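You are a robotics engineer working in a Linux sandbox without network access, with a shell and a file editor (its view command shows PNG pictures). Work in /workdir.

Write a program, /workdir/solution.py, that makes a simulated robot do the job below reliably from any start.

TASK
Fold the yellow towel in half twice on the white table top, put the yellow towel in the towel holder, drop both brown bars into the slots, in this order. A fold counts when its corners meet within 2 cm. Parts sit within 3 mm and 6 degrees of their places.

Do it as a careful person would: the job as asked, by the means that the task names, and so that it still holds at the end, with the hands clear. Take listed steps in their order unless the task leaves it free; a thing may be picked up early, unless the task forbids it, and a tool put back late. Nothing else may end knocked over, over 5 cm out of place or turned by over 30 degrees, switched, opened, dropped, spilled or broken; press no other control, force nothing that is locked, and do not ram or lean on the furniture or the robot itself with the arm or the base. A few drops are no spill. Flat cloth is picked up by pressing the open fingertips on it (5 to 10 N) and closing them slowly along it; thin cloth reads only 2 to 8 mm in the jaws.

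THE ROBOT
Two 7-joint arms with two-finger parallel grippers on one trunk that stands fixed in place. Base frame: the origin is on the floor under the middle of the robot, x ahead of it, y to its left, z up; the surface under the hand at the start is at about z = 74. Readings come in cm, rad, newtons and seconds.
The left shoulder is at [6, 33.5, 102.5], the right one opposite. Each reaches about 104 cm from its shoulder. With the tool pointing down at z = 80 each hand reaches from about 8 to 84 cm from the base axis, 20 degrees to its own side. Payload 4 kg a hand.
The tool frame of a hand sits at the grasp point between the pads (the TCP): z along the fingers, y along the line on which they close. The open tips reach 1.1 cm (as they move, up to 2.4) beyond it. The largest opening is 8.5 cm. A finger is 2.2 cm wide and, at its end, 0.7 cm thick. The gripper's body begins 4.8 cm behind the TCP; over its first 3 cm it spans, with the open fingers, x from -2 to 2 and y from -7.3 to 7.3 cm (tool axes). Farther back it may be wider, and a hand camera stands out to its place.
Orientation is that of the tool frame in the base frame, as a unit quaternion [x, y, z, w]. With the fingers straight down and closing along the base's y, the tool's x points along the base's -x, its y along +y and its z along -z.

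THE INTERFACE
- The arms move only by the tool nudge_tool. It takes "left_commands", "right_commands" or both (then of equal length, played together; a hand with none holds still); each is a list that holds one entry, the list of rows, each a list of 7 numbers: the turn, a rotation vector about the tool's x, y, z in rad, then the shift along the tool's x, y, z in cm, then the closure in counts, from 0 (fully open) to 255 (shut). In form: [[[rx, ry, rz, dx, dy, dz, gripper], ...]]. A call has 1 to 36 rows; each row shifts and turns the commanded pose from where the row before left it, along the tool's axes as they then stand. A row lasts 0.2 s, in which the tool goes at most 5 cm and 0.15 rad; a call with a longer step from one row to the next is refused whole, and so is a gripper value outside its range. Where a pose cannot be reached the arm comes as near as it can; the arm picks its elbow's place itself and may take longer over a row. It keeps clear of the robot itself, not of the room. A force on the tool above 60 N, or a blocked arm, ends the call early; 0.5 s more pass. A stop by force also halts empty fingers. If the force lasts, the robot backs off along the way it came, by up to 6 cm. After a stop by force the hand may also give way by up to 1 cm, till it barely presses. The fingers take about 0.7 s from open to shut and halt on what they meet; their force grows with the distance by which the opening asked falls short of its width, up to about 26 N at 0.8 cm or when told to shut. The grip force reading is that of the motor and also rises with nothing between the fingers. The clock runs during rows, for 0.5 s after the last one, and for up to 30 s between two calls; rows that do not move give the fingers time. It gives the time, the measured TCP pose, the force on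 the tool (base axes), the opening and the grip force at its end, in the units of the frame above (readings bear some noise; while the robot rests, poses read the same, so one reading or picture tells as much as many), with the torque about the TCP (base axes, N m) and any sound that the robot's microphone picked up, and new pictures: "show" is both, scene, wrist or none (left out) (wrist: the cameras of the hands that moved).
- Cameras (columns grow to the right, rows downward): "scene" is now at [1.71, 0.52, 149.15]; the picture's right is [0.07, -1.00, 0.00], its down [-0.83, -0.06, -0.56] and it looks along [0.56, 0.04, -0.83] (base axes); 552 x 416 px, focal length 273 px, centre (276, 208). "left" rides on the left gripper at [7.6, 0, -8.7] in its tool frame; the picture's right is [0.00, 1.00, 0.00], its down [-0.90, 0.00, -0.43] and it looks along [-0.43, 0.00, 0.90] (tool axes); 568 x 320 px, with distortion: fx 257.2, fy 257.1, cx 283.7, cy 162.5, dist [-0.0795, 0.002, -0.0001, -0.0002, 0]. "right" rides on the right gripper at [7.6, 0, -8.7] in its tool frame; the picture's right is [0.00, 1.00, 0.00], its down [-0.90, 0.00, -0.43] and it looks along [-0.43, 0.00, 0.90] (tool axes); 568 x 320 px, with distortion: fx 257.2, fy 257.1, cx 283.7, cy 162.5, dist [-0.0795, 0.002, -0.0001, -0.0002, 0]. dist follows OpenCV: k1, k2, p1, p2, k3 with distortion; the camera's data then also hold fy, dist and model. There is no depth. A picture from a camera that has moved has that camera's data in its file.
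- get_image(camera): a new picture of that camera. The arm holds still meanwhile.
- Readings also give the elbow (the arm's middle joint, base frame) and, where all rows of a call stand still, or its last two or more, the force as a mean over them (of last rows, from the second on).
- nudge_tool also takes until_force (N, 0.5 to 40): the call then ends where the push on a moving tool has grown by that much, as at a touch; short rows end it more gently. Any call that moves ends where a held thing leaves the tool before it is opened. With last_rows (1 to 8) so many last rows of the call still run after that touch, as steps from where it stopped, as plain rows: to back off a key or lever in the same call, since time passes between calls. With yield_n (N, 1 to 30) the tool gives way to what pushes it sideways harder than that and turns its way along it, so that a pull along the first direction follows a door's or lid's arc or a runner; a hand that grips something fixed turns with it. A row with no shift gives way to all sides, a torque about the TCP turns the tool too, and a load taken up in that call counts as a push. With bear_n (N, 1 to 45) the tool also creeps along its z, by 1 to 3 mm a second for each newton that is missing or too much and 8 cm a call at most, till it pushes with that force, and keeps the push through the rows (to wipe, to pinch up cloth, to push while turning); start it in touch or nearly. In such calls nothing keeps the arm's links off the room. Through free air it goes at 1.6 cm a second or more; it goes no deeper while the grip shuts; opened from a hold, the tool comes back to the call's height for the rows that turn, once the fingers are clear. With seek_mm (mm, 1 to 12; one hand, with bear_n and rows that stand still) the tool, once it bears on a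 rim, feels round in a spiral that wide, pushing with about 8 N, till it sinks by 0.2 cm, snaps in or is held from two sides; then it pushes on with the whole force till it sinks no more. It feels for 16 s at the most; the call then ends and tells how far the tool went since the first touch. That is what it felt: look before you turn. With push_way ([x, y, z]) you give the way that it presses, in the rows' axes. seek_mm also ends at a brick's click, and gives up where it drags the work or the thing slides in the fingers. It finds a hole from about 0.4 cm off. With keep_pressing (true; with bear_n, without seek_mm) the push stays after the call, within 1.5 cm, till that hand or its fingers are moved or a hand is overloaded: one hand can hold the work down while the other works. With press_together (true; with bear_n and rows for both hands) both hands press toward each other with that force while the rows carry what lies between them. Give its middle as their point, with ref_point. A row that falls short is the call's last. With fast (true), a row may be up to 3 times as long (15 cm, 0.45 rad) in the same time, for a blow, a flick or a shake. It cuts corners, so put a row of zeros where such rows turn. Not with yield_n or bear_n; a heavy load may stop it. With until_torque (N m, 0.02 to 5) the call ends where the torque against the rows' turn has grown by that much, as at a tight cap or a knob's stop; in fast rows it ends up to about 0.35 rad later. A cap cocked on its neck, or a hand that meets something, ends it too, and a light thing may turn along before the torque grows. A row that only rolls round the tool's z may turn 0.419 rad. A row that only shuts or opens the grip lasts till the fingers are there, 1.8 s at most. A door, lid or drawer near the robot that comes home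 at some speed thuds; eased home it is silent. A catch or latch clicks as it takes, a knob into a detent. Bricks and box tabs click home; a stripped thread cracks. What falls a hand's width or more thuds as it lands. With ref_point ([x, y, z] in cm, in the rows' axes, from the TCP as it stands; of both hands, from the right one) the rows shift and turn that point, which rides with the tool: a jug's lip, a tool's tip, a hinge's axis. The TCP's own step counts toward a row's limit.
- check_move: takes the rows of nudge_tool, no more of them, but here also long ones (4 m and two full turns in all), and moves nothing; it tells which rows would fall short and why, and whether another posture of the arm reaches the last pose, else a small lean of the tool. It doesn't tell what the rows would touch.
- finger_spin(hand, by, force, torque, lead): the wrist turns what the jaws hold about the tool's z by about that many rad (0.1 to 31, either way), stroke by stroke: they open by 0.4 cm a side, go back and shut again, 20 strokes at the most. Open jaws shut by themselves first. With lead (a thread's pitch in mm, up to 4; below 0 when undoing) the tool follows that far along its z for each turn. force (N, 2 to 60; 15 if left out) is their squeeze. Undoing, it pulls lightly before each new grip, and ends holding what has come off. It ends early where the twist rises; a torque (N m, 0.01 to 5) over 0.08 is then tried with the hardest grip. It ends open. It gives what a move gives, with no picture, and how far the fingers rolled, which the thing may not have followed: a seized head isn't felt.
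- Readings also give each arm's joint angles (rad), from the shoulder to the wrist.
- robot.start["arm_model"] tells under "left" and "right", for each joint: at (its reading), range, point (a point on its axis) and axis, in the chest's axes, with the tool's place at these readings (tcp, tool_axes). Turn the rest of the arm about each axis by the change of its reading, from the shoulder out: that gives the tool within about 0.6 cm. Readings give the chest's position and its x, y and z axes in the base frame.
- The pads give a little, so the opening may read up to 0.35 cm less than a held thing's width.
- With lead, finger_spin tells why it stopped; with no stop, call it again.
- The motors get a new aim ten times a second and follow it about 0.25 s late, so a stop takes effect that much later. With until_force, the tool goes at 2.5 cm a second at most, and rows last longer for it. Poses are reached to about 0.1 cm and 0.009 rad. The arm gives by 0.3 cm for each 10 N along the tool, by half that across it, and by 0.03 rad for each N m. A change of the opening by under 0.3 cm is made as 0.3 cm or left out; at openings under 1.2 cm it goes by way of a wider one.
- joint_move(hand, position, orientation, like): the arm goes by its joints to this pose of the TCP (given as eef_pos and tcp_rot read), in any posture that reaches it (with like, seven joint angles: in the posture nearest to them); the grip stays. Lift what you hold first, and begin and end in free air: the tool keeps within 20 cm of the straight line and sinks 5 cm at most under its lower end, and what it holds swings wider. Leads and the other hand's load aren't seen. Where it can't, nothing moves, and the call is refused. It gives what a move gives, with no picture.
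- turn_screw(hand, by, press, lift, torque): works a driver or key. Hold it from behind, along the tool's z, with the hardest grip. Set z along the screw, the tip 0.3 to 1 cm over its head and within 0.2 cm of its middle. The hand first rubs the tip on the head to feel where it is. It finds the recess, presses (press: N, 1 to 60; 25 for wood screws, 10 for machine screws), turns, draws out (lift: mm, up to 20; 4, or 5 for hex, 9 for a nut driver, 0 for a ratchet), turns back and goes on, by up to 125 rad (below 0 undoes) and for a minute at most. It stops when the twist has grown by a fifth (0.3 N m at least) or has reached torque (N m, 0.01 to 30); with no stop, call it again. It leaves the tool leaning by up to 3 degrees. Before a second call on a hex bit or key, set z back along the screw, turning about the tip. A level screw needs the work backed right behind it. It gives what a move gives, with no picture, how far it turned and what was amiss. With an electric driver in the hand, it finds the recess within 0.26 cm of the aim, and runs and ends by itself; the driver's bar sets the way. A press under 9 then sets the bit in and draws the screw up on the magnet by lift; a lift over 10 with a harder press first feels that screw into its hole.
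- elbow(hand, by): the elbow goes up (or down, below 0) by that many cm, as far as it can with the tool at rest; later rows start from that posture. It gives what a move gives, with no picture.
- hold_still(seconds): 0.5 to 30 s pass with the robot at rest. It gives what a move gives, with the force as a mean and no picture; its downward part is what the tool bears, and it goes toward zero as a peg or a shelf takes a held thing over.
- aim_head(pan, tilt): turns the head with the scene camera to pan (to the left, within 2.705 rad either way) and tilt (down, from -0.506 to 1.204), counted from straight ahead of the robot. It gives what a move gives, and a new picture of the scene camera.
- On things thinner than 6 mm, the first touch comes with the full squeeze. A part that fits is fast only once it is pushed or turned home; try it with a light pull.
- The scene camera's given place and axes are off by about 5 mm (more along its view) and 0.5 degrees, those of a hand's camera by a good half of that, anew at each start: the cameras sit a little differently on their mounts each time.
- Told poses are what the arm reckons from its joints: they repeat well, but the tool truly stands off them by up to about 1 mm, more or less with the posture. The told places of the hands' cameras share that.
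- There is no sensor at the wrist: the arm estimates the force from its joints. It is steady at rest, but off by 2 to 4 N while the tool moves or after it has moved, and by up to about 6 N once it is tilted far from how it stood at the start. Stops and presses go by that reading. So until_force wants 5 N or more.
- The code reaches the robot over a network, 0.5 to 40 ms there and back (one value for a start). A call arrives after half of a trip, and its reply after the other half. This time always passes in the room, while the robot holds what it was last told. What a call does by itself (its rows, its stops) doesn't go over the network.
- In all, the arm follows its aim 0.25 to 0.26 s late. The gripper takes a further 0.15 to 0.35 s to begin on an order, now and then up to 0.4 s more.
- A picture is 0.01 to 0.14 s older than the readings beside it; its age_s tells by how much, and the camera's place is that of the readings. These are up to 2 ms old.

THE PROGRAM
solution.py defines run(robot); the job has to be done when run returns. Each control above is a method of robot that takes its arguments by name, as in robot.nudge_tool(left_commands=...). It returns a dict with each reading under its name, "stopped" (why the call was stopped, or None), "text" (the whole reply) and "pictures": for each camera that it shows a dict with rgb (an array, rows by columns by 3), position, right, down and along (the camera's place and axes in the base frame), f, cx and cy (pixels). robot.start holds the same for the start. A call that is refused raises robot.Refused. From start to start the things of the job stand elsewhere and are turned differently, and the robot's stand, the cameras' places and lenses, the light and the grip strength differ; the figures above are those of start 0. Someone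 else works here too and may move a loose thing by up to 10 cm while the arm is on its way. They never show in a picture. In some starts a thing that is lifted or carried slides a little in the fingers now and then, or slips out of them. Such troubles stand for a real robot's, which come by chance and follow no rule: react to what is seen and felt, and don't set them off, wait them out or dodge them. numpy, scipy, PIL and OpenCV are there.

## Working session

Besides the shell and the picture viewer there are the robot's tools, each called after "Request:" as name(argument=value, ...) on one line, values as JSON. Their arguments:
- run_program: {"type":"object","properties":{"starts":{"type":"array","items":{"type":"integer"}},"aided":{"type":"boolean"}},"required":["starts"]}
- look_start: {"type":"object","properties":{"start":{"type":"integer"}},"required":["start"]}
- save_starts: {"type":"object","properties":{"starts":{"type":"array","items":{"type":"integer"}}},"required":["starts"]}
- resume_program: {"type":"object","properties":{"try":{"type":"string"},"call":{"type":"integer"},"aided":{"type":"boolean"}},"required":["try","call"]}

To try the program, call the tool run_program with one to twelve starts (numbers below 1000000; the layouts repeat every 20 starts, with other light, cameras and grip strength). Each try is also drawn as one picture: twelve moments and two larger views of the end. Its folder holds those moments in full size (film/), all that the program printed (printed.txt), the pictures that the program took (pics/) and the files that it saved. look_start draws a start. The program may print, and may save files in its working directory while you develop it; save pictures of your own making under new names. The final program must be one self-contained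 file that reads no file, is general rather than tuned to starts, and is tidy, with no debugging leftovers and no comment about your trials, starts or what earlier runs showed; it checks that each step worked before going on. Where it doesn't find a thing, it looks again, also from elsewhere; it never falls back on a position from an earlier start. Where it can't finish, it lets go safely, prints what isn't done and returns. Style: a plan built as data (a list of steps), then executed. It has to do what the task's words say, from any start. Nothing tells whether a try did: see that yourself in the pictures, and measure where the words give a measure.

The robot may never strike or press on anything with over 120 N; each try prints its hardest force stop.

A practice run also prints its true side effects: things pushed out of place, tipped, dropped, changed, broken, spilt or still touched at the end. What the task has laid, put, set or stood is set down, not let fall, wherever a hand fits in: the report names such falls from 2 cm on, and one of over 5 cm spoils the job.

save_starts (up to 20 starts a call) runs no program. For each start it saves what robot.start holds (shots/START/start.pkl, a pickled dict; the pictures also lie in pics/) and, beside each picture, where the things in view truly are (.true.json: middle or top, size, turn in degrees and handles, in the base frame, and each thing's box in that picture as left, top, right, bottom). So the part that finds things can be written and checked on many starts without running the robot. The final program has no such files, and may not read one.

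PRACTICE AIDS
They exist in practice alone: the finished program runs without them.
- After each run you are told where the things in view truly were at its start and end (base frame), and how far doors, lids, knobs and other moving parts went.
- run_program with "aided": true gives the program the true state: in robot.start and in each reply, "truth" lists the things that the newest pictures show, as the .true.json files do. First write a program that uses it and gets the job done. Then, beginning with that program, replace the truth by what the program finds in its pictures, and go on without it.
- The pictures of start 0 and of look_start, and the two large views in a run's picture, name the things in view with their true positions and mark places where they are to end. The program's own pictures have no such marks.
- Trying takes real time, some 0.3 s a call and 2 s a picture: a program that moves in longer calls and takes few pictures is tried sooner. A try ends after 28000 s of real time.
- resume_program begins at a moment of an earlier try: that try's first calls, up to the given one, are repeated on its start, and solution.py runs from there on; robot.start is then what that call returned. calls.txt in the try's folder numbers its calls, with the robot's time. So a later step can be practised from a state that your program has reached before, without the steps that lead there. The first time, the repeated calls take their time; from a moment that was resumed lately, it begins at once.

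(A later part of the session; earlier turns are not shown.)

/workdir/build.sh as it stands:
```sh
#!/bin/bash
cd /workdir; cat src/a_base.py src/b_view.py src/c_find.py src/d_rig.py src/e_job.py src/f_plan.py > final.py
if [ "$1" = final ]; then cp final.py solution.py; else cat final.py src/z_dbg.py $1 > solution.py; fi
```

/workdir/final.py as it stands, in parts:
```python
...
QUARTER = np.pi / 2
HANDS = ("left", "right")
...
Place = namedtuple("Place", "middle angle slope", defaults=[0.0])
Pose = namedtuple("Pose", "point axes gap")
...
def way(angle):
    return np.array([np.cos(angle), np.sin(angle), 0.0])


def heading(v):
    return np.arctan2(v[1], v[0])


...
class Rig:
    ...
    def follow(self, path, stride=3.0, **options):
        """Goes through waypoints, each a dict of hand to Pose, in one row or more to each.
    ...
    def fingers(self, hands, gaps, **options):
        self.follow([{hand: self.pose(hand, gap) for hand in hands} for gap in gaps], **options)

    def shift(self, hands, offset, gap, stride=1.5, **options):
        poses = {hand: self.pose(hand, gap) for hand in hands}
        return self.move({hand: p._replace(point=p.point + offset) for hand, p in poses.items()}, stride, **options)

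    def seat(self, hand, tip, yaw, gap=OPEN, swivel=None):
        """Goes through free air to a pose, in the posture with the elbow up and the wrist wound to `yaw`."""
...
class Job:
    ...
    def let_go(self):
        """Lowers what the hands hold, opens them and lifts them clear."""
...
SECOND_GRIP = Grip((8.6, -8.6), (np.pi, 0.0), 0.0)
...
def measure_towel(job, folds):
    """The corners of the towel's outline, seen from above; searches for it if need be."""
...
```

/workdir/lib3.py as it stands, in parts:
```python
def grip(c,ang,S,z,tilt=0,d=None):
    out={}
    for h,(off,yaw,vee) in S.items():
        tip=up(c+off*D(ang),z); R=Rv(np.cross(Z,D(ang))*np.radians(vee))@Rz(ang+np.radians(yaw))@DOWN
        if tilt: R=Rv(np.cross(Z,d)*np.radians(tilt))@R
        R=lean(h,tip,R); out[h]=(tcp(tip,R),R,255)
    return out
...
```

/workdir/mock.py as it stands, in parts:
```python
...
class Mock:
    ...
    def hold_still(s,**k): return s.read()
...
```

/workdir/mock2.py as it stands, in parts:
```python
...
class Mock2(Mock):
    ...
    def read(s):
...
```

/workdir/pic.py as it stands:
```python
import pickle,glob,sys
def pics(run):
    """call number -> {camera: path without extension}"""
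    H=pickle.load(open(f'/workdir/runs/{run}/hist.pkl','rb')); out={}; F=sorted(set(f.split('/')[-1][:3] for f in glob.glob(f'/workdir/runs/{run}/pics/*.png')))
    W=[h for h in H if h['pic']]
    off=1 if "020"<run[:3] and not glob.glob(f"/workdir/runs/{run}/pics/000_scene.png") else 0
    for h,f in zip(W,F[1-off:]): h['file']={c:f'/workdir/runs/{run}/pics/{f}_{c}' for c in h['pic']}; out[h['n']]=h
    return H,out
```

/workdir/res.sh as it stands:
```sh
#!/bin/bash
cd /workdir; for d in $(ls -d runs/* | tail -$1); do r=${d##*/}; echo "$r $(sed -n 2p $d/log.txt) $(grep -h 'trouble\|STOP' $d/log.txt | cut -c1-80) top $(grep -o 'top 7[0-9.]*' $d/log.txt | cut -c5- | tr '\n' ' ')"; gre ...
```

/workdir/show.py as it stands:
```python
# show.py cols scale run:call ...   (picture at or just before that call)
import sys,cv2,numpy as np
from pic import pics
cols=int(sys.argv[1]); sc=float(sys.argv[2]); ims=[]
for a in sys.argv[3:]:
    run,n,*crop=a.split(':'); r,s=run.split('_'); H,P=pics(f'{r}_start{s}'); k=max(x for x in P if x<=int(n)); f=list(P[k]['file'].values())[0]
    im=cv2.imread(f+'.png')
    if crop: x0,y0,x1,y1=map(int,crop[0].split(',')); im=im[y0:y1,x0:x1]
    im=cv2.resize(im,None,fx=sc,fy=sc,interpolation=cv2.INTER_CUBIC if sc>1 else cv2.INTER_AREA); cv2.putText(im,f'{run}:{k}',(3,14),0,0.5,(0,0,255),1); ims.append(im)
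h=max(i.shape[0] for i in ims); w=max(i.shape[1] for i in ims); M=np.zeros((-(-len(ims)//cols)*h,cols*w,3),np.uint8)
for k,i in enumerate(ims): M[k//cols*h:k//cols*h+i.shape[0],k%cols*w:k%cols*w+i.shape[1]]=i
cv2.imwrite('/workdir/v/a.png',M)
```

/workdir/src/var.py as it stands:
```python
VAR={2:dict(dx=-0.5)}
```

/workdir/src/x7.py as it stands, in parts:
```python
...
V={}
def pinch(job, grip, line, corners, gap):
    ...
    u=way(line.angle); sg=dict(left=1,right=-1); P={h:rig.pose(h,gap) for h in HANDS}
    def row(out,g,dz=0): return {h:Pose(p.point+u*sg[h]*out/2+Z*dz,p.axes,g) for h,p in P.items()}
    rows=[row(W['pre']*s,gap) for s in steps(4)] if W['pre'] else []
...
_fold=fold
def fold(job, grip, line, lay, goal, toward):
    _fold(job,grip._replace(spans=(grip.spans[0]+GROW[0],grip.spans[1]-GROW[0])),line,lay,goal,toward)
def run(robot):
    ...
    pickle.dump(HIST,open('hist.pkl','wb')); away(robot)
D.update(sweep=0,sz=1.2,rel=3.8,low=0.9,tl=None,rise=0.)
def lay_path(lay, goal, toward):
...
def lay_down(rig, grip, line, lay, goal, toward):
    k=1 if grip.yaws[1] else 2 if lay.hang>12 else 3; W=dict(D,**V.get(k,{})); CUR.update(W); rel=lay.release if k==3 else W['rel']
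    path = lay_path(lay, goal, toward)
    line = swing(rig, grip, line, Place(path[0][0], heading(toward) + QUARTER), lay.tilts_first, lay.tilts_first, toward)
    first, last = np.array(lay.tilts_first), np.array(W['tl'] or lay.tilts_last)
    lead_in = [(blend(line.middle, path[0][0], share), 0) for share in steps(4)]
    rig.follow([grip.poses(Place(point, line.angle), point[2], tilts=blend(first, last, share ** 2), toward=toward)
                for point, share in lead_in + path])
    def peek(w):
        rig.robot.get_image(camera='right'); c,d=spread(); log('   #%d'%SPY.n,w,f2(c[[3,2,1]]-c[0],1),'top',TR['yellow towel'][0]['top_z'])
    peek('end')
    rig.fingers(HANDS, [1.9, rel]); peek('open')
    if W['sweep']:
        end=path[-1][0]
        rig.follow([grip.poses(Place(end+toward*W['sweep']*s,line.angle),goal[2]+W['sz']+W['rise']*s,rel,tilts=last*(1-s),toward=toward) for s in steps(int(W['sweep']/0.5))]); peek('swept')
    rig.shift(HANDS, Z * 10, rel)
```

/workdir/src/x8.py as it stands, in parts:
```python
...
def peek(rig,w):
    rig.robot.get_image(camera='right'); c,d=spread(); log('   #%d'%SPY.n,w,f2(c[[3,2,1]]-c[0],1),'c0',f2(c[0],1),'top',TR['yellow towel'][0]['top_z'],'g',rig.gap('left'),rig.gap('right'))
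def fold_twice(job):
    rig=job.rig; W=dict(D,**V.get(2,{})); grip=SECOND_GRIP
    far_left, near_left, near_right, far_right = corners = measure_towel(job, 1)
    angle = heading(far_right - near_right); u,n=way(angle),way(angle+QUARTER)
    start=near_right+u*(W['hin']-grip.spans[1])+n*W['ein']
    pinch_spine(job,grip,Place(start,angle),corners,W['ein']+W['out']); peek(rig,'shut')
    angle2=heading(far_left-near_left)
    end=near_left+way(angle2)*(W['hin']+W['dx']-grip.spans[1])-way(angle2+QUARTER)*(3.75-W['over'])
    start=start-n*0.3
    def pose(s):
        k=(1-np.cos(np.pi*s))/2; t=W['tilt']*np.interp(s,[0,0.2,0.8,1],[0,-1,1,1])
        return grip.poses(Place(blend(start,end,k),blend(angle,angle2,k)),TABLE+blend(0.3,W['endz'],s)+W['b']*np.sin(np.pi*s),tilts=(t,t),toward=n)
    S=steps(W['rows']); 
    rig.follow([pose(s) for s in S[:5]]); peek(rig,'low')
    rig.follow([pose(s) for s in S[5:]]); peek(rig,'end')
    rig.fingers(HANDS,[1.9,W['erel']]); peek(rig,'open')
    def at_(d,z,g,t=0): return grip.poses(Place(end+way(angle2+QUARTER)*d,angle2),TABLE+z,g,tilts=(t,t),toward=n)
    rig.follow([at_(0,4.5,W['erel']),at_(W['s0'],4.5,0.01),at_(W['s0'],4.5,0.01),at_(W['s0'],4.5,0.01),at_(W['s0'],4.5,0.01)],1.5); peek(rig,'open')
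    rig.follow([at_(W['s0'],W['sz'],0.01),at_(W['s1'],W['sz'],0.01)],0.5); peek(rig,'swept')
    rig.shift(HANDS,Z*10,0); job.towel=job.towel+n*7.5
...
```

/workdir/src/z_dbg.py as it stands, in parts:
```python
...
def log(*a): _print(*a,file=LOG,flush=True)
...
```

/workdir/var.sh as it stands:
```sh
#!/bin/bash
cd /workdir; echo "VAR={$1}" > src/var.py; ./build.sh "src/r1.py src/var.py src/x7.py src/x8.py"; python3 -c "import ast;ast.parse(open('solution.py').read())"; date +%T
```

Request:
resume_program(try="029_start30", call=47, aided=true)

```text
start 30: the program crashed; ended at 105 s after 7 calls; force stops 0; side effects: none; picture: runs/038_start30/film.png
truly, at the start (base frame, cm): yellow towel middle [49.3, -10.2, 74.1], its own corners [[62.6, 11.5, 74.1], [33.4, 9.6, 74.1], [36.0, -31.7, 74.1], [65.3, -30.1, 74.1]], 100% lying open; white table top top [63.5, -31.5, 74.0], turned 90.0 degrees; towel holder top [49.0, 25.5, 74.8], turned 90.0 degrees; holder bar middle [46.4, -37.8, 75.0], turned -172.0 degrees; holder bar middle [46.1, -45.6, 75.0], turned -175.0 degrees; towel holder middle [49.0, 25.5, 77.0], turned -90.0 degrees; teal mailer left inner wall middle [43.5, -53.8, 74.1], turned to 0.0 degrees (shut 90.0, open 0.0); teal mailer left wall top middle [43.5, -56.8, 74.1], turned to 0.0 degrees (shut 90.0, open 0.0); teal mailer left outer wall middle [43.5, -59.7, 74.1], turned to -0.0 degrees (shut 90.0, open 0.0); teal mailer left front ear middle [35.6, -60.4, 74.1], turned to -0.0 degrees (shut 90.0, open 0.0); teal mailer left back ear middle [51.4, -60.4, 74.1], turned to 0.0 degrees (shut 90.0, open 0.0)
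truly, at the end (base frame, cm): yellow towel middle [49.4, -5.0, 74.2], its own corners [[39.2, 9.9, 74.2], [39.4, -20.1, 74.3], [39.9, -19.6, 74.1], [39.5, 9.9, 74.1]], 51% lying open; white table top top [63.5, -31.5, 74.0], turned 90.0 degrees; towel holder top [49.0, 25.5, 74.8], turned 90.0 degrees; holder bar middle [46.4, -37.8, 75.0], turned -172.0 degrees; holder bar middle [46.1, -45.6, 75.0], turned -175.0 degrees; teal mailer left inner wall middle [43.5, -53.8, 74.1], turned to 0.0 degrees (shut 90.0, open 0.0); teal mailer left wall top middle [43.5, -56.8, 74.1], turned to 0.0 degrees (shut 90.0, open 0.0); teal mailer left outer wall middle [43.5, -59.7, 74.1], turned to -0.0 degrees (shut 90.0, open 0.0); teal mailer left front ear middle [35.6, -60.4, 74.1], turned to -0.0 degrees (shut 90.0, open 0.0); teal mailer left back ear middle [51.4, -60.4, 74.1], turned to 0.0 degrees (shut 90.0, open 0.0)
truly, parts that move: teal mailer left inner wall turns from 90 (shut) to 0 (open) degrees: 0 at the start, 0 to 0 on the way, 0 at the end; teal mailer left wall top turns from 90 (shut) to 0 (open) degrees: 0 at the start, 0 to 0 on the way, 0 at the end; teal mailer left outer wall turns from 90 (shut) to 0 (open) degrees: -0 at the start, -0 to -0 on the way, -0 at the end; teal mailer left front ear turns from 90 (shut) to 0 (open) degrees: -0 at the start, -0 to -0 on the way, -0 at the end; teal mailer left back ear turns from 90 (shut) to 0 (open) degrees: 0 at the start, 0 to 0 on the way, 0 at the end; teal mailer front wall turns from 90 (shut) to 0 (open) degrees: 0 at the start, 0 to 0 on the way, 0 at the end; teal mailer back wall turns from 90 (shut) to 0 (open) degrees: -0 at the start, -0 to -0 on the way, -0 at the end; teal mailer right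 front ear turns from 90 (shut) to 0 (open) degrees: -0 at the start, -0 to -0 on the way, -0 at the end
^^^^^^^^^^^^^^^^^^^^^^^^^^^^^^^^
  File "solution.py", line 715, in pinch_spine
    hover(job, poses(TABLE + 10, reach), corners)
    ~~~~~^^^^^^^^^^^^^^^^^^^^^^^^^^^^^^^^^^^^^^^^
  File "solution.py", line 1239, in hover
    job.rig.move(poses); log('   hover',cloth_areas(job.rig.look("left"), corners, 2.0))
    ~~~~~~~~~~~~^^^^^^^
  File "solution.py", line 495, in move
    return self.follow([goal], stride, **options)
           ~~~~~~~~~~~^^^^^^^^^^^^^^^^^^^^^^^^^^^
  File "solution.py", line 481, in follow
    require(options or all(np.linalg.norm(self.pose(h, None).point - part[-1][h].point) < 1.5 for h in now),
    ~~~~~~~^^^^^^^^^^^^^^^^^^^^^^^^^^^^^^^^^^^^^^^^^^^^^^^^^^^^^^^^^^^^^^^^^^^^^^^^^^^^^^^^^^^^^^^^^^^^^^^^^
            "a hand fell short of its pose")
            ^^^^^^^^^^^^^^^^^^^^^^^^^^^^^^^^
  File "solution.py", line 36, in require
    raise Trouble(complaint)
<run_path>.Trouble: a hand fell short of its pose

During handling of the above exception, another exception occurred:

Traceback (most recent call last):
  File "solution.py", line 1188, in run
    except (Trouble,robot.Refused) as e: log('trouble',e); job.let_go()
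                                                           ~~~~~~~~~~^^
  File "solution.py", line 571, in let_go
    rig.shift([hand], Z * (TABLE + 18 - rig.tip(hand)[2]), 4.0)
    ~~~~~~~~~^^^^^^^^^^^^^^^^^^^^^^^^^^^^^^^^^^^^^^^^^^^^^^^^^^
  File "solution.py", line 502, in shift
    return self.move({hand: p._replace(point=p.point + offset) for hand, p in poses.items()}, stride, **options)
           ~~~~~~~~~^^^^^^^^^^^^^^^^^^^^^^^^^^^^^^^^^^^^^^^^^^^^^^^^^^^^^^^^^^^^^^^^^^^^^^^^^^^^^^^^^^^^^^^^^^^^
  File "solution.py", line 495, in move
    return self.follow([goal], stride, **options)
           ~~~~~~~~~~~^^^^^^^^^^^^^^^^^^^^^^^^^^^
  File "solution.py", line 481, in follow
    require(options or all(np.linalg.norm(self.pose(h, None).point - part[-1][h].point) < 1.5 for h in now),
    ~~~~~~~^^^^^^^^^^^^^^^^^^^^^^^^^^^^^^^^^^^^^^^^^^^^^^^^^^^^^^^^^^^^^^^^^^^^^^^^^^^^^^^^^^^^^^^^^^^^^^^^^
  File "solution.py", line 36, in require
    raise Trouble(complaint)
<run_path>.Trouble: a hand fell short of its pose
```

```bash
cd /workdir && ./res.sh 2
```

```text
037_start24 VAR {2: {'dx': -0.5}}  top 75.5 76.5 77.5 77.6 76.1 75.9 76.0 
 #4 towel sides [20.4,29.7,20.7,29.4] mid-err [0.0,-0.2] own [[0.4,-0.6,-0.2],[1.1,-30.2,-0.2],[0.0,-30.0,-0.2]] F1 0.7 1.1 M 30.2 top 75.5
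   #13 shut [[0.4,-0.5,-0.2],[1.2,-26.4,0.0],[0.1,-26.3,0.2]] c0 [39.4,14.9,74.3] top 76.5 g 0.27 0.59
   #15 low [[0.4,-0.6,-0.2],[1.0,-24.3,5.1],[-0.1,-24.3,5.2]] c0 [39.5,15.0,74.3] top 81.6 g 0.27 0.43
   #17 end [[0.4,-0.5,-0.2],[0.9,-3.8,0.9],[-0.2,-3.7,1.1]] c0 [39.4,14.8,74.3] top 77.5 g 0.27 0.43
   #19 open [[0.3,-0.6,-0.2],[1.0,-3.8,2.5],[0.4,-3.1,3.3]] c0 [39.7,15.9,74.3] top 77.6 g 4.97 5.0
   #21 open [[0.3,-0.5,-0.2],[0.5,-2.0,1.8],[-0.4,-1.1,1.8]] c0 [39.7,16.0,74.3] top 76.1 g 0.0 0.0
   #23 swept [[0.3,-0.5,-0.2],[0.5,-0.4,0.8],[-0.5,-0.2,1.0]] c0 [39.7,16.0,74.3] top 75.9 g 0.0 0.0
 #30 towel sides [21.2,15.2,20.9,14.8] mid-err [-0.0,-0.1] own [[0.3,-0.5,-0.2],[0.4,-1.1,1.4],[-0.5,-0.8,1.7]] F1 0.6 1.0 M 2.1 top 76.0
038_start30 VAR {2: {'dx': -0.5}} trouble a hand fell short of its pose top 75.2 
 #4 towel sides [19.9,29.7,20.8,29.7] mid-err [-0.1,-0.0] own [[0.3,0.0,-0.1],[0.7,-29.5,-0.1],[0.2,-30.0,0.1]] F1 0.3 0.7 M 30.0 top 75.2
   #5 left hand out of reach, approached as far as the arm can: row 5 (row 5: joint 4 at its end (1 is at the shoulder); short by 1.8 cm and 0.0 rad)
   #7 left hand out of reach, approached as far as the arm can: row 2 (row 2: joint 4 at its end (1 is at the shoulder); short by 0.8 cm and 0.0 rad)
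21:00:29
```

```bash
cd /workdir && python3 show.py 3 2.4 037_24:19:200,100,400,260 037_24:21:200,100,400,260 037_24:30:220,50,420,230 036_24:19:200,100,400,260 036_24:26:220,50,420,230 036_24:15:200,100,400,260
```

```text
(no output)
```

View /workdir/v/a.png

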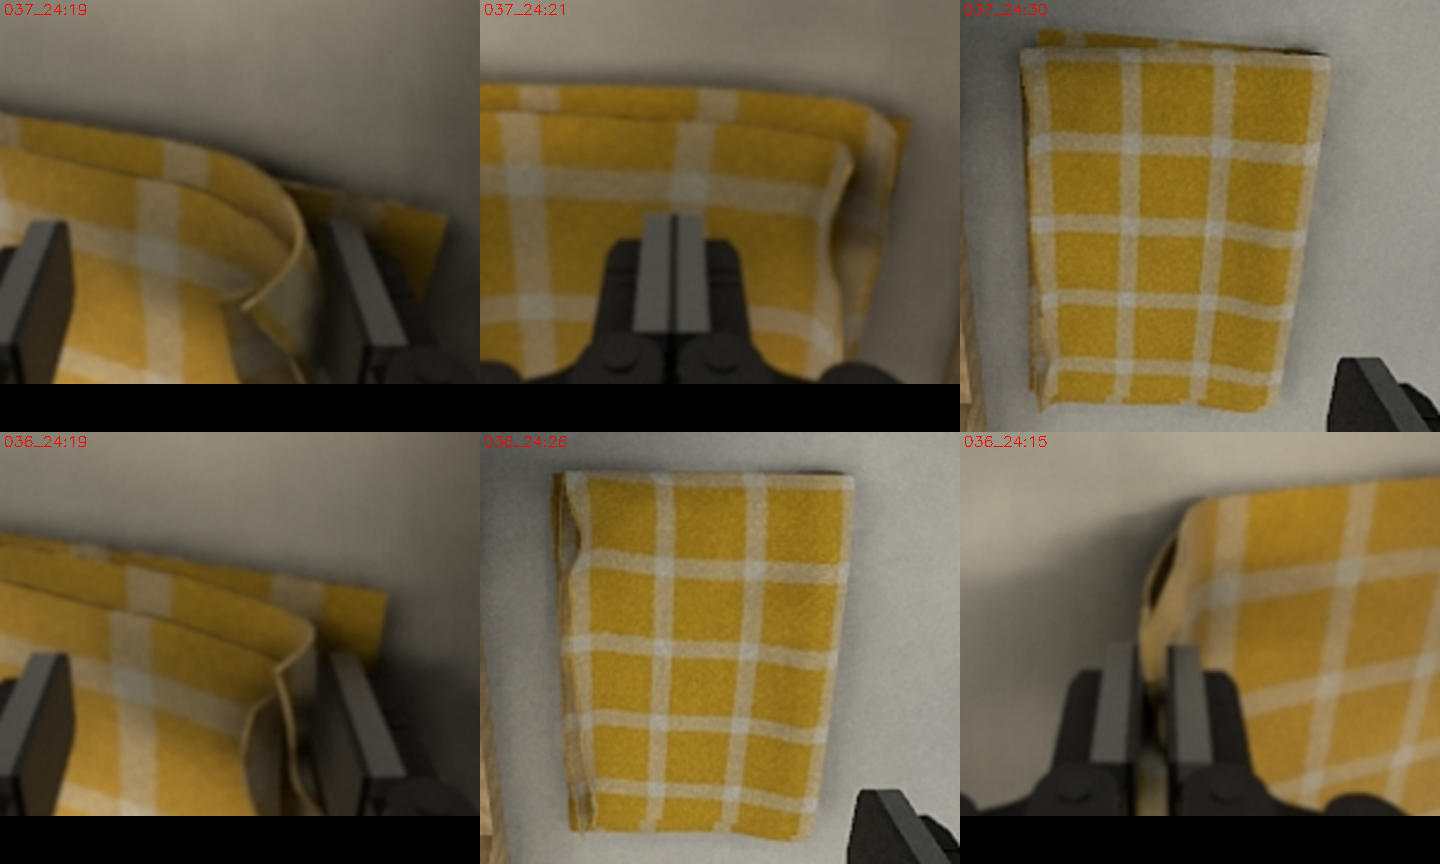

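```bash
cd /workdir && python3 - <<'EOF'
s=open('src/x8.py').read()
s=s.replace("grip=SECOND_GRIP\n","grip=SECOND_GRIP._replace(hold=W['hold'],spans=(W['span'],-W['span']))\n").replace("rows=26","rows=26,hold=0.,stroke=0,span=8.6")
s=s.replace("    rig.follow([at_(0,4.5","    if not W['stroke']: rig.shift(HANDS,Z*10,W['erel']); job.towel=job.towel+n*7.5; return\n    rig.follow([at_(0,4.5")
open('src/x8.py','w').write(s)
s=open('src/x7.py').read()
s=s.replace("log('trouble',e); job.let_go()","log('trouble',e)")
open('src/x7.py','w').write(s)
EOF
./var.sh "2:dict(dx=-0.3,hold=0.48,erel=4.0,tilt=15)"
```

```text
21:01:51
```

Request:
resume_program(try="029_start24", call=47, aided=true)

```text
start 24: the program ran to its end; ended at 134 s after 31 calls; force stops 0; side effects: none; picture: runs/039_start24/film.png
truly, at the start (base frame, cm): yellow towel middle [45.0, -6.5, 74.1], its own corners [[59.6, 14.3, 74.1], [30.4, 14.3, 74.1], [30.4, -27.1, 74.1], [59.7, -27.4, 74.1]], 99% lying open; white table top top [58.5, -26.5, 74.0], turned 90.0 degrees; towel holder top [44.0, 30.5, 74.8], turned 90.0 degrees; holder bar middle [41.3, -28.9, 75.0], turned 180.0 degrees; holder bar middle [40.6, -39.2, 75.0], turned 151.0 degrees; towel holder middle [44.0, 30.5, 77.0], turned -90.0 degrees; teal mailer left inner wall middle [38.5, -48.8, 74.1], turned to 0.0 degrees (shut 90.0, open 0.0); teal mailer left wall top middle [38.5, -51.7, 74.1], turned to 0.0 degrees (shut 90.0, open 0.0); teal mailer left back ear middle [46.4, -55.4, 74.1], turned to 0.0 degrees (shut 90.0, open 0.0); teal mailer left outer wall middle [38.5, -54.7, 74.1], turned to -0.0 degrees (shut 90.0, open 0.0)
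truly, at the end (base frame, cm): yellow towel middle [49.5, 7.4, 74.4], its own corners [[39.4, 14.8, 74.3], [39.4, 13.6, 76.1], [40.3, 12.8, 76.1], [39.8, 14.2, 74.1]], 25% lying open; white table top top [58.5, -26.5, 74.0], turned 90.0 degrees; towel holder top [44.0, 30.5, 74.8], turned 90.0 degrees; holder bar middle [41.3, -28.9, 75.0], turned 180.0 degrees; holder bar middle [40.6, -39.2, 75.0], turned 151.0 degrees; towel holder middle [44.0, 30.5, 77.0], turned -90.0 degrees; teal mailer right front ear middle [30.6, -76.6, 74.1], turned to -0.0 degrees (shut 90.0, open 0.0); teal mailer front wall middle [30.5, -66.0, 74.1], turned to 0.0 degrees (shut 90.0, open 0.0); teal mailer right outer wall middle [38.5, -77.2, 74.1], turned to -0.0 degrees (shut 90.0, open 0.0); teal mailer right wall top middle [38.5, -80.2, 74.1], turned to 0.0 degrees (shut 90.0, open 0.0); teal mailer right inner wall middle [38.5, -83.2, 74.1], turned to 0.0 degrees (shut 90.0, open 0.0); teal mailer middle [38.5, -66.0, 74.1], turned -90.0 degrees
truly, parts that move: teal mailer left inner wall turns from 90 (shut) to 0 (open) degrees: 0 at the start, 0 to 0 on the way, 0 at the end; teal mailer left wall top turns from 90 (shut) to 0 (open) degrees: 0 at the start, 0 to 0 on the way, 0 at the end; teal mailer left back ear turns from 90 (shut) to 0 (open) degrees: 0 at the start, 0 to 0 on the way, 0 at the end; teal mailer left outer wall turns from 90 (shut) to 0 (open) degrees: -0 at the start, -0 to -0 on the way, -0 at the end; teal mailer left front ear turns from 90 (shut) to 0 (open) degrees: -0 at the start, -0 to -0 on the way, -0 at the end; teal mailer left lid wing turns from 90 (shut) to 0 (open) degrees: 0 at the start, 0 to 0 on the way, 0 at the end; teal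 mailer back wall turns from 90 (shut) to 0 (open) degrees: -0 at the start, -0 to -0 on the way, -0 at the end; teal mailer front wall turns from 90 (shut) to 0 (open) degrees: 0 at the start, 0 to 0 on the way, 0 at the end
```

```bash
cd /workdir && ./res.sh 1
```

```text
039_start24 VAR {2: {'dx': -0.3, 'hold': 0.48, 'erel': 4.0, 'tilt': 15}}  top 75.5 76.4 77.3 76.9 76.1 
 #4 towel sides [20.4,29.7,20.7,29.4] mid-err [0.0,-0.2] own [[0.4,-0.6,-0.2],[1.1,-30.2,-0.2],[0.0,-30.0,-0.2]] F1 0.7 1.1 M 30.2 top 75.5
   #13 shut [[0.4,-0.6,-0.2],[1.1,-26.5,-0.1],[0.1,-26.4,0.2]] c0 [39.4,14.9,74.3] top 76.4 g 0.41 0.59
   #15 low [[0.4,-0.6,-0.2],[1.1,-24.3,4.9],[0.1,-24.3,5.2]] c0 [39.4,15.0,74.3] top 81.6 g 0.35 0.59
   #17 end [[0.4,-0.6,-0.2],[1.0,-3.8,0.6],[-0.1,-3.7,0.9]] c0 [39.4,14.6,74.3] top 77.3 g 0.35 0.59
   #19 open [[0.4,-0.6,-0.1],[1.1,-3.1,2.2],[0.3,-2.5,2.7]] c0 [39.4,14.8,74.2] top 76.9 g 3.97 4.0
 #26 towel sides [20.8,14.4,21.0,14.2] mid-err [0.1,0.1] own [[0.4,-0.6,-0.2],[0.9,-2.0,1.8],[0.0,-1.2,1.8]] F1 0.7 1.2 M 2.8 top 76.1
21:03:27
```

```bash
cd /workdir && cat > src/x9.py <<'EOF'
def fold_once(job):
    rig=job.rig; grip=SECOND_GRIP._replace(spans=(13.1,-13.1))
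    far_left, near_left, near_right, far_right = corners = measure_towel(job, 1 if 0 else 0)
    rig.seat('right',np.array([36.,-30,95]),0.0)
    angle = heading(far_left - near_left); u,n=way(angle),way(angle+QUARTER)
    line=Place((far_left+near_left)/2-n*1.9,angle)
    pinch(job,grip,line,corners,4.2); peek(rig,'shut')
    rig.shift(HANDS,Z*2,0); rig.shift(HANDS,-Z*1.5,0)
    rig.fingers(HANDS,[2,8.5]); peek(rig,'open'); rig.shift(HANDS,Z*6,8.5); peek(rig,'open')
    rig.state=rig.robot.hold_still(seconds=8); peek(rig,'open')
EOF
echo "VAR={1:dict()}" > src/var.py; ./build.sh "src/r1.py src/var.py src/x7.py src/x8.py src/x9.py"
```

```text
(no output)
```

Request:
resume_program(try="029_start24", call=23, aided=true)

```text
start 24: the program ran to its end; ended at 99 s after 31 calls; force stops 0; side effects: none; picture: runs/040_start24/film.png
truly, at the start (base frame, cm): yellow towel middle [45.0, -6.5, 74.1], its own corners [[59.6, 14.3, 74.1], [30.4, 14.3, 74.1], [30.4, -27.1, 74.1], [59.7, -27.4, 74.1]], 99% lying open; white table top top [58.5, -26.5, 74.0], turned 90.0 degrees; towel holder top [44.0, 30.5, 74.8], turned 90.0 degrees; holder bar middle [41.3, -28.9, 75.0], turned 180.0 degrees; holder bar middle [40.6, -39.2, 75.0], turned 151.0 degrees; towel holder middle [44.0, 30.5, 77.0], turned -90.0 degrees; teal mailer left inner wall middle [38.5, -48.8, 74.1], turned to 0.0 degrees (shut 90.0, open 0.0); teal mailer left wall top middle [38.5, -51.7, 74.1], turned to 0.0 degrees (shut 90.0, open 0.0); teal mailer left back ear middle [46.4, -55.4, 74.1], turned to 0.0 degrees (shut 90.0, open 0.0); teal mailer left outer wall middle [38.5, -54.7, 74.1], turned to -0.0 degrees (shut 90.0, open 0.0)
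truly, at the end (base frame, cm): yellow towel middle [44.9, -5.2, 74.1], its own corners [[59.9, 14.5, 74.1], [30.3, 14.8, 74.1], [30.2, -25.6, 74.1], [59.5, -26.1, 74.1]], 98% lying open; white table top top [58.5, -26.5, 74.0], turned 90.0 degrees; towel holder top [44.0, 30.5, 74.8], turned 90.0 degrees; holder bar middle [41.3, -28.9, 75.0], turned 180.0 degrees; holder bar middle [40.6, -39.2, 75.0], turned 151.0 degrees; teal mailer right front ear middle [30.6, -76.6, 74.1], turned to -0.0 degrees (shut 90.0, open 0.0); teal mailer front wall middle [30.5, -66.0, 74.1], turned to 0.0 degrees (shut 90.0, open 0.0); teal mailer right outer wall middle [38.5, -77.2, 74.1], turned to -0.0 degrees (shut 90.0, open 0.0); teal mailer right wall top middle [38.5, -80.2, 74.1], turned to 0.0 degrees (shut 90.0, open 0.0); teal mailer left front ear middle [30.6, -55.4, 74.1], turned to -0.0 degrees (shut 90.0, open 0.0); teal mailer right inner wall middle [38.5, -83.2, 74.1], turned to 0.0 degrees (shut 90.0, open 0.0); towel holder middle [44.0, 30.5, 77.0], turned -90.0 degrees; teal mailer middle [38.5, -66.0, 74.1], turned -90.0 degrees
truly, parts that move: teal mailer left inner wall turns from 90 (shut) to 0 (open) degrees: 0 at the start, 0 to 0 on the way, 0 at the end; teal mailer left wall top turns from 90 (shut) to 0 (open) degrees: 0 at the start, 0 to 0 on the way, 0 at the end; teal mailer left back ear turns from 90 (shut) to 0 (open) degrees: 0 at the start, 0 to 0 on the way, 0 at the end; teal mailer left outer wall turns from 90 (shut) to 0 (open) degrees: -0 at the start, -0 to -0 on the way, -0 at the end; teal mailer left front ear turns from 90 (shut) to 0 (open) degrees: -0 at the start, -0 to -0 on the way, -0 at the end; teal mailer left lid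 wing turns from 90 (shut) to 0 (open) degrees: 0 at the start, 0 to 0 on the way, 0 at the end; teal mailer front wall turns from 90 (shut) to 0 (open) degrees: 0 at the start, 0 to 0 on the way, 0 at the end; teal mailer back wall turns from 90 (shut) to 0 (open) degrees: -0 at the start, -0 to -0 on the way, -0 at the end
```

```bash
cd /workdir && ./res.sh 1
```

```text
040_start24 VAR {1: {}}  top 75.0 75.5 75.1 75.1 75.1 75.1 
 #4 towel sides [28.4,41.7,30.1,41.5] mid-err [-0.0,-0.0] own [[0.1,-41.7,0.0],[-29.2,-41.4,0.0],[-29.2,0.0,0.0]] F1 41.7 41.4 M 51.0 top 75.0
   #14 shut [[-0.2,-38.4,0.0],[-29.5,-37.9,0.0],[-29.1,0.3,0.1]] c0 [59.7,12.3,74.1] top 75.5 g 0.27 0.27
   #18 open [[-0.4,-40.6,0.0],[-29.7,-40.1,0.0],[-29.6,0.3,0.0]] c0 [59.9,14.5,74.1] top 75.1 g 8.53 8.53
   #20 open [[-0.4,-40.6,0.0],[-29.7,-40.1,0.0],[-29.6,0.3,0.0]] c0 [59.9,14.5,74.1] top 75.1 g 8.53 8.53
   #22 open [[-0.4,-40.6,0.0],[-29.7,-40.1,0.0],[-29.6,0.3,0.0]] c0 [59.9,14.5,74.1] top 75.1 g 8.53 8.53
 #26 towel sides [28.8,41.0,29.9,40.9] mid-err [0.1,0.3] own [[-0.4,-40.6,0.0],[-29.7,-40.1,0.0],[-29.6,0.3,0.0]] F1 40.6 40.4 M 50.3 top 75.1
21:05:06
```

```bash
cd /workdir && python3 - <<'EOF'
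s=open('src/x7.py').read()
s=s.replace("    rig.fingers(HANDS, [1.9, rel]); peek('open')\n","""    if W['back']:
        P={h:rig.pose(h,0) for h in HANDS}
        def row(g,b): return {h:Pose(p.point+Z*abs(p.axes[2,1])*max(g-0.4,0)/2-p.axes[:,2]*b,p.axes,g) for h,p in P.items()}
        rig.follow([row(1.4,0),row(2.0,0),row(2.4,0),row(2.4,0)]+[row(2.4,b) for b in np.arange(1,W['back']+.1)]); peek('open'); rig.shift(HANDS,Z*5,2.4); return
    rig.fingers(HANDS, [1.9, rel]); peek('open')
""").replace("rise=0.)","rise=0.,back=0,hold=0.)")
s=s.replace("""    def row(out,g,dz=0): return {h:Pose(p.point+u*sg[h]*out/2+Z*dz,p.axes,g) for h,p in P.items()}""","""    def row(out,g,dz=0): return {h:Pose(p.point+u*sg[h]*out/2+Z*dz,p.axes,max(g,W['hold'])) for h,p in P.items()}""")
s=s.replace("_fold(job,grip._replace(spans","_fold(job,grip._replace(hold=dict(D,**V.get(1 if grip.yaws[1] else 2,{}))['hold'],spans")
open('src/x7.py','w').write(s)
EOF
sed -i 's# src/x8.py"#"#' var.sh; sed -i 's#cut -c1-150; done#cut -c1-150; python3 t17.py ${r%%_*} | tail -n +2; done#; s#\\| towel ##' res.sh; ./var.sh "2:dict(n=10,tl=(15,50),back=5,low=1.2)"
```

```text
21:06:13
```

Request:
resume_program(try="029_start29", call=47, aided=true)

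```text
start 29: the program ran to its end; ended at 152 s after 31 calls; force stops 0; side effects: none; picture: runs/041_start29/film.png
truly, at the start (base frame, cm): yellow towel middle [43.0, -4.9, 74.1], its own corners [[57.6, 16.0, 74.1], [28.3, 15.8, 74.1], [28.4, -25.6, 74.1], [57.7, -25.7, 74.1]], 99% lying open; white table top top [58.5, -26.5, 74.0], turned 90.0 degrees; towel holder top [44.0, 30.5, 74.8], turned 90.0 degrees; holder bar middle [38.5, -34.3, 75.0], turned -172.0 degrees; holder bar middle [43.5, -41.4, 75.0], turned -4.0 degrees; towel holder middle [44.0, 30.5, 77.0], turned -90.0 degrees
truly, at the end (base frame, cm): yellow towel middle [49.5, 2.6, 74.4], its own corners [[39.3, 10.1, 74.5], [39.5, 8.8, 74.1], [39.9, 10.4, 74.1], [40.0, 10.4, 74.3]], 26% lying open; white table top top [58.5, -26.5, 74.0], turned 90.0 degrees; towel holder top [44.0, 30.5, 74.8], turned 90.0 degrees; holder bar middle [38.5, -34.3, 75.0], turned -172.0 degrees; holder bar middle [43.5, -41.4, 75.0], turned -4.0 degrees; teal mailer right front ear middle [30.6, -76.6, 74.1], turned to -0.0 degrees (shut 90.0, open 0.0); towel holder middle [44.0, 30.5, 77.0], turned -90.0 degrees; teal mailer front wall middle [30.5, -66.0, 74.1], turned to 0.0 degrees (shut 90.0, open 0.0); teal mailer right outer wall middle [38.5, -77.2, 74.1], turned to -0.0 degrees (shut 90.0, open 0.0); teal mailer right wall top middle [38.5, -80.2, 74.1], turned to 0.0 degrees (shut 90.0, open 0.0); teal mailer right inner wall middle [38.5, -83.2, 74.1], turned to 0.0 degrees (shut 90.0, open 0.0); teal mailer middle [38.5, -66.0, 74.1], turned -90.0 degrees
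truly, parts that move: teal mailer left inner wall turns from 90 (shut) to 0 (open) degrees: 0 at the start, 0 to 0 on the way, 0 at the end; teal mailer left wall top turns from 90 (shut) to 0 (open) degrees: 0 at the start, 0 to 0 on the way, 0 at the end; teal mailer left outer wall turns from 90 (shut) to 0 (open) degrees: -0 at the start, -0 to -0 on the way, -0 at the end; teal mailer left front ear turns from 90 (shut) to 0 (open) degrees: -0 at the start, -0 to -0 on the way, -0 at the end; teal mailer left back ear turns from 90 (shut) to 0 (open) degrees: 0 at the start, 0 to 0 on the way, 0 at the end; teal mailer front wall turns from 90 (shut) to 0 (open) degrees: 0 at the start, 0 to 0 on the way, 0 at the end; teal mailer back wall turns from 90 (shut) to 0 (open) degrees: -0 at the start, -0 to -0 on the way, -0 at the end; teal mailer right front ear turns from 90 (shut) to 0 (open) degrees: -0 at the start, -0 to -0 on the way, -0 at the end
```

Request:
resume_program(try="029_start25", call=47, aided=true)

```text
start 25: the program ran to its end; ended at 153 s after 31 calls; force stops 0; side effects: none; picture: runs/042_start25/film.png
truly, at the start (base frame, cm): yellow towel middle [50.0, 3.5, 74.1], its own corners [[64.6, 24.3, 74.1], [35.4, 24.3, 74.1], [35.4, -17.1, 74.1], [64.7, -17.4, 74.1]], 99% lying open; white table top top [63.5, -16.5, 74.0], turned 90.0 degrees; towel holder top [49.0, 40.5, 74.8], turned 90.0 degrees; holder bar middle [42.3, -20.3, 75.0], turned -175.0 degrees; holder bar middle [54.1, -27.3, 75.0], turned -167.0 degrees; towel holder middle [49.0, 40.5, 77.0], turned -90.0 degrees; teal mailer left inner wall middle [43.5, -38.8, 74.1], turned to 0.0 degrees (shut 90.0, open 0.0); teal mailer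 left wall top middle [43.5, -41.7, 74.1], turned to 0.0 degrees (shut 90.0, open 0.0); teal mailer left back ear middle [51.4, -45.4, 74.1], turned to 0.0 degrees (shut 90.0, open 0.0); teal mailer left outer wall middle [43.5, -44.7, 74.1], turned to -0.0 degrees (shut 90.0, open 0.0); teal mailer left lid wing middle [59.6, -46.6, 74.1], turned to 0.0 degrees (shut 90.0, open 0.0); teal mailer left front ear middle [35.6, -45.4, 74.1], turned to -0.0 degrees (shut 90.0, open 0.0)
truly, at the end (base frame, cm): yellow towel middle [51.5, 14.2, 75.0], its own corners [[38.7, 19.6, 74.2], [39.7, 19.4, 74.1], [52.9, 21.3, 74.1], [51.4, 24.8, 74.1]], 31% lying open; white table top top [63.5, -16.5, 74.0], turned 90.0 degrees; towel holder top [49.0, 40.5, 74.8], turned 90.0 degrees; holder bar middle [42.3, -20.3, 75.0], turned -175.0 degrees; holder bar middle [54.1, -27.3, 75.0], turned -167.0 degrees; towel holder middle [49.0, 40.5, 77.0], turned -90.0 degrees; teal mailer right front ear middle [35.6, -66.6, 74.1], turned to -0.0 degrees (shut 90.0, open 0.0); teal mailer right inner wall middle [43.5, -73.1, 74.1], turned to 0.0 degrees (shut 90.0, open 0.0)
truly, parts that move: teal mailer left inner wall turns from 90 (shut) to 0 (open) degrees: 0 at the start, 0 to 0 on the way, 0 at the end; teal mailer left wall top turns from 90 (shut) to 0 (open) degrees: 0 at the start, 0 to 0 on the way, 0 at the end; teal mailer left back ear turns from 90 (shut) to 0 (open) degrees: 0 at the start, 0 to 0 on the way, 0 at the end; teal mailer left outer wall turns from 90 (shut) to 0 (open) degrees: -0 at the start, -0 to -0 on the way, -0 at the end; teal mailer left lid wing turns from 90 (shut) to 0 (open) degrees: 0 at the start, 0 to 0 on the way, 0 at the end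; teal mailer left front ear turns from 90 (shut) to 0 (open) degrees: -0 at the start, -0 to -0 on the way, -0 at the end; teal mailer front wall turns from 90 (shut) to 0 (open) degrees: 0 at the start, 0 to 0 on the way, 0 at the end; teal mailer right front ear turns from 90 (shut) to 0 (open) degrees: -0 at the start, -0 to -0 on the way, -0 at the end
```

```bash
cd /workdir && ./res.sh 2
```

```text
041_start29 VAR {2: {'n': 10, 'tl': (15, 50), 'back': 5, 'low': 1.2}}  top 75.1 76.6 76.0 76.0 
   #17 end [[0.7,0.4,-0.2],[0.6,0.4,-0.4],[0.2,-1.2,-0.4]] top 76.6
   #19 open [[0.7,0.3,-0.2],[0.6,0.3,-0.4],[0.2,-1.3,-0.4]] top 76.0
    F2 lat R -0.12/ 0.23 L -0.12 in 2.2/1.5 g0.35/0.35 take [1.7 2.0 2.0 1.4] y [0.4 0.4 -1.2] x [0.7 0.6 0.2] M 1.7
042_start25 VAR {2: {'n': 10, 'tl': (15, 50), 'back': 5, 'low': 1.2}}  top 75.3 77.2 77.2 77.2 
   #17 end [[12.7,5.2,-0.1],[14.2,1.7,-0.1],[1.0,-0.2,-0.1]] top 77.2
   #19 open [[12.7,5.2,-0.1],[14.2,1.7,-0.1],[1.0,-0.2,-0.1]] top 77.2
    F2 lat R  0.54/-0.41 L  0.54 in 2.1/2.1 g0.36/0.48 take [1.5 2.1 1.2 0.8] y [5.2 1.7 -0.2] x [12.7 14.2 1.0] M 14.3
21:15:00
```

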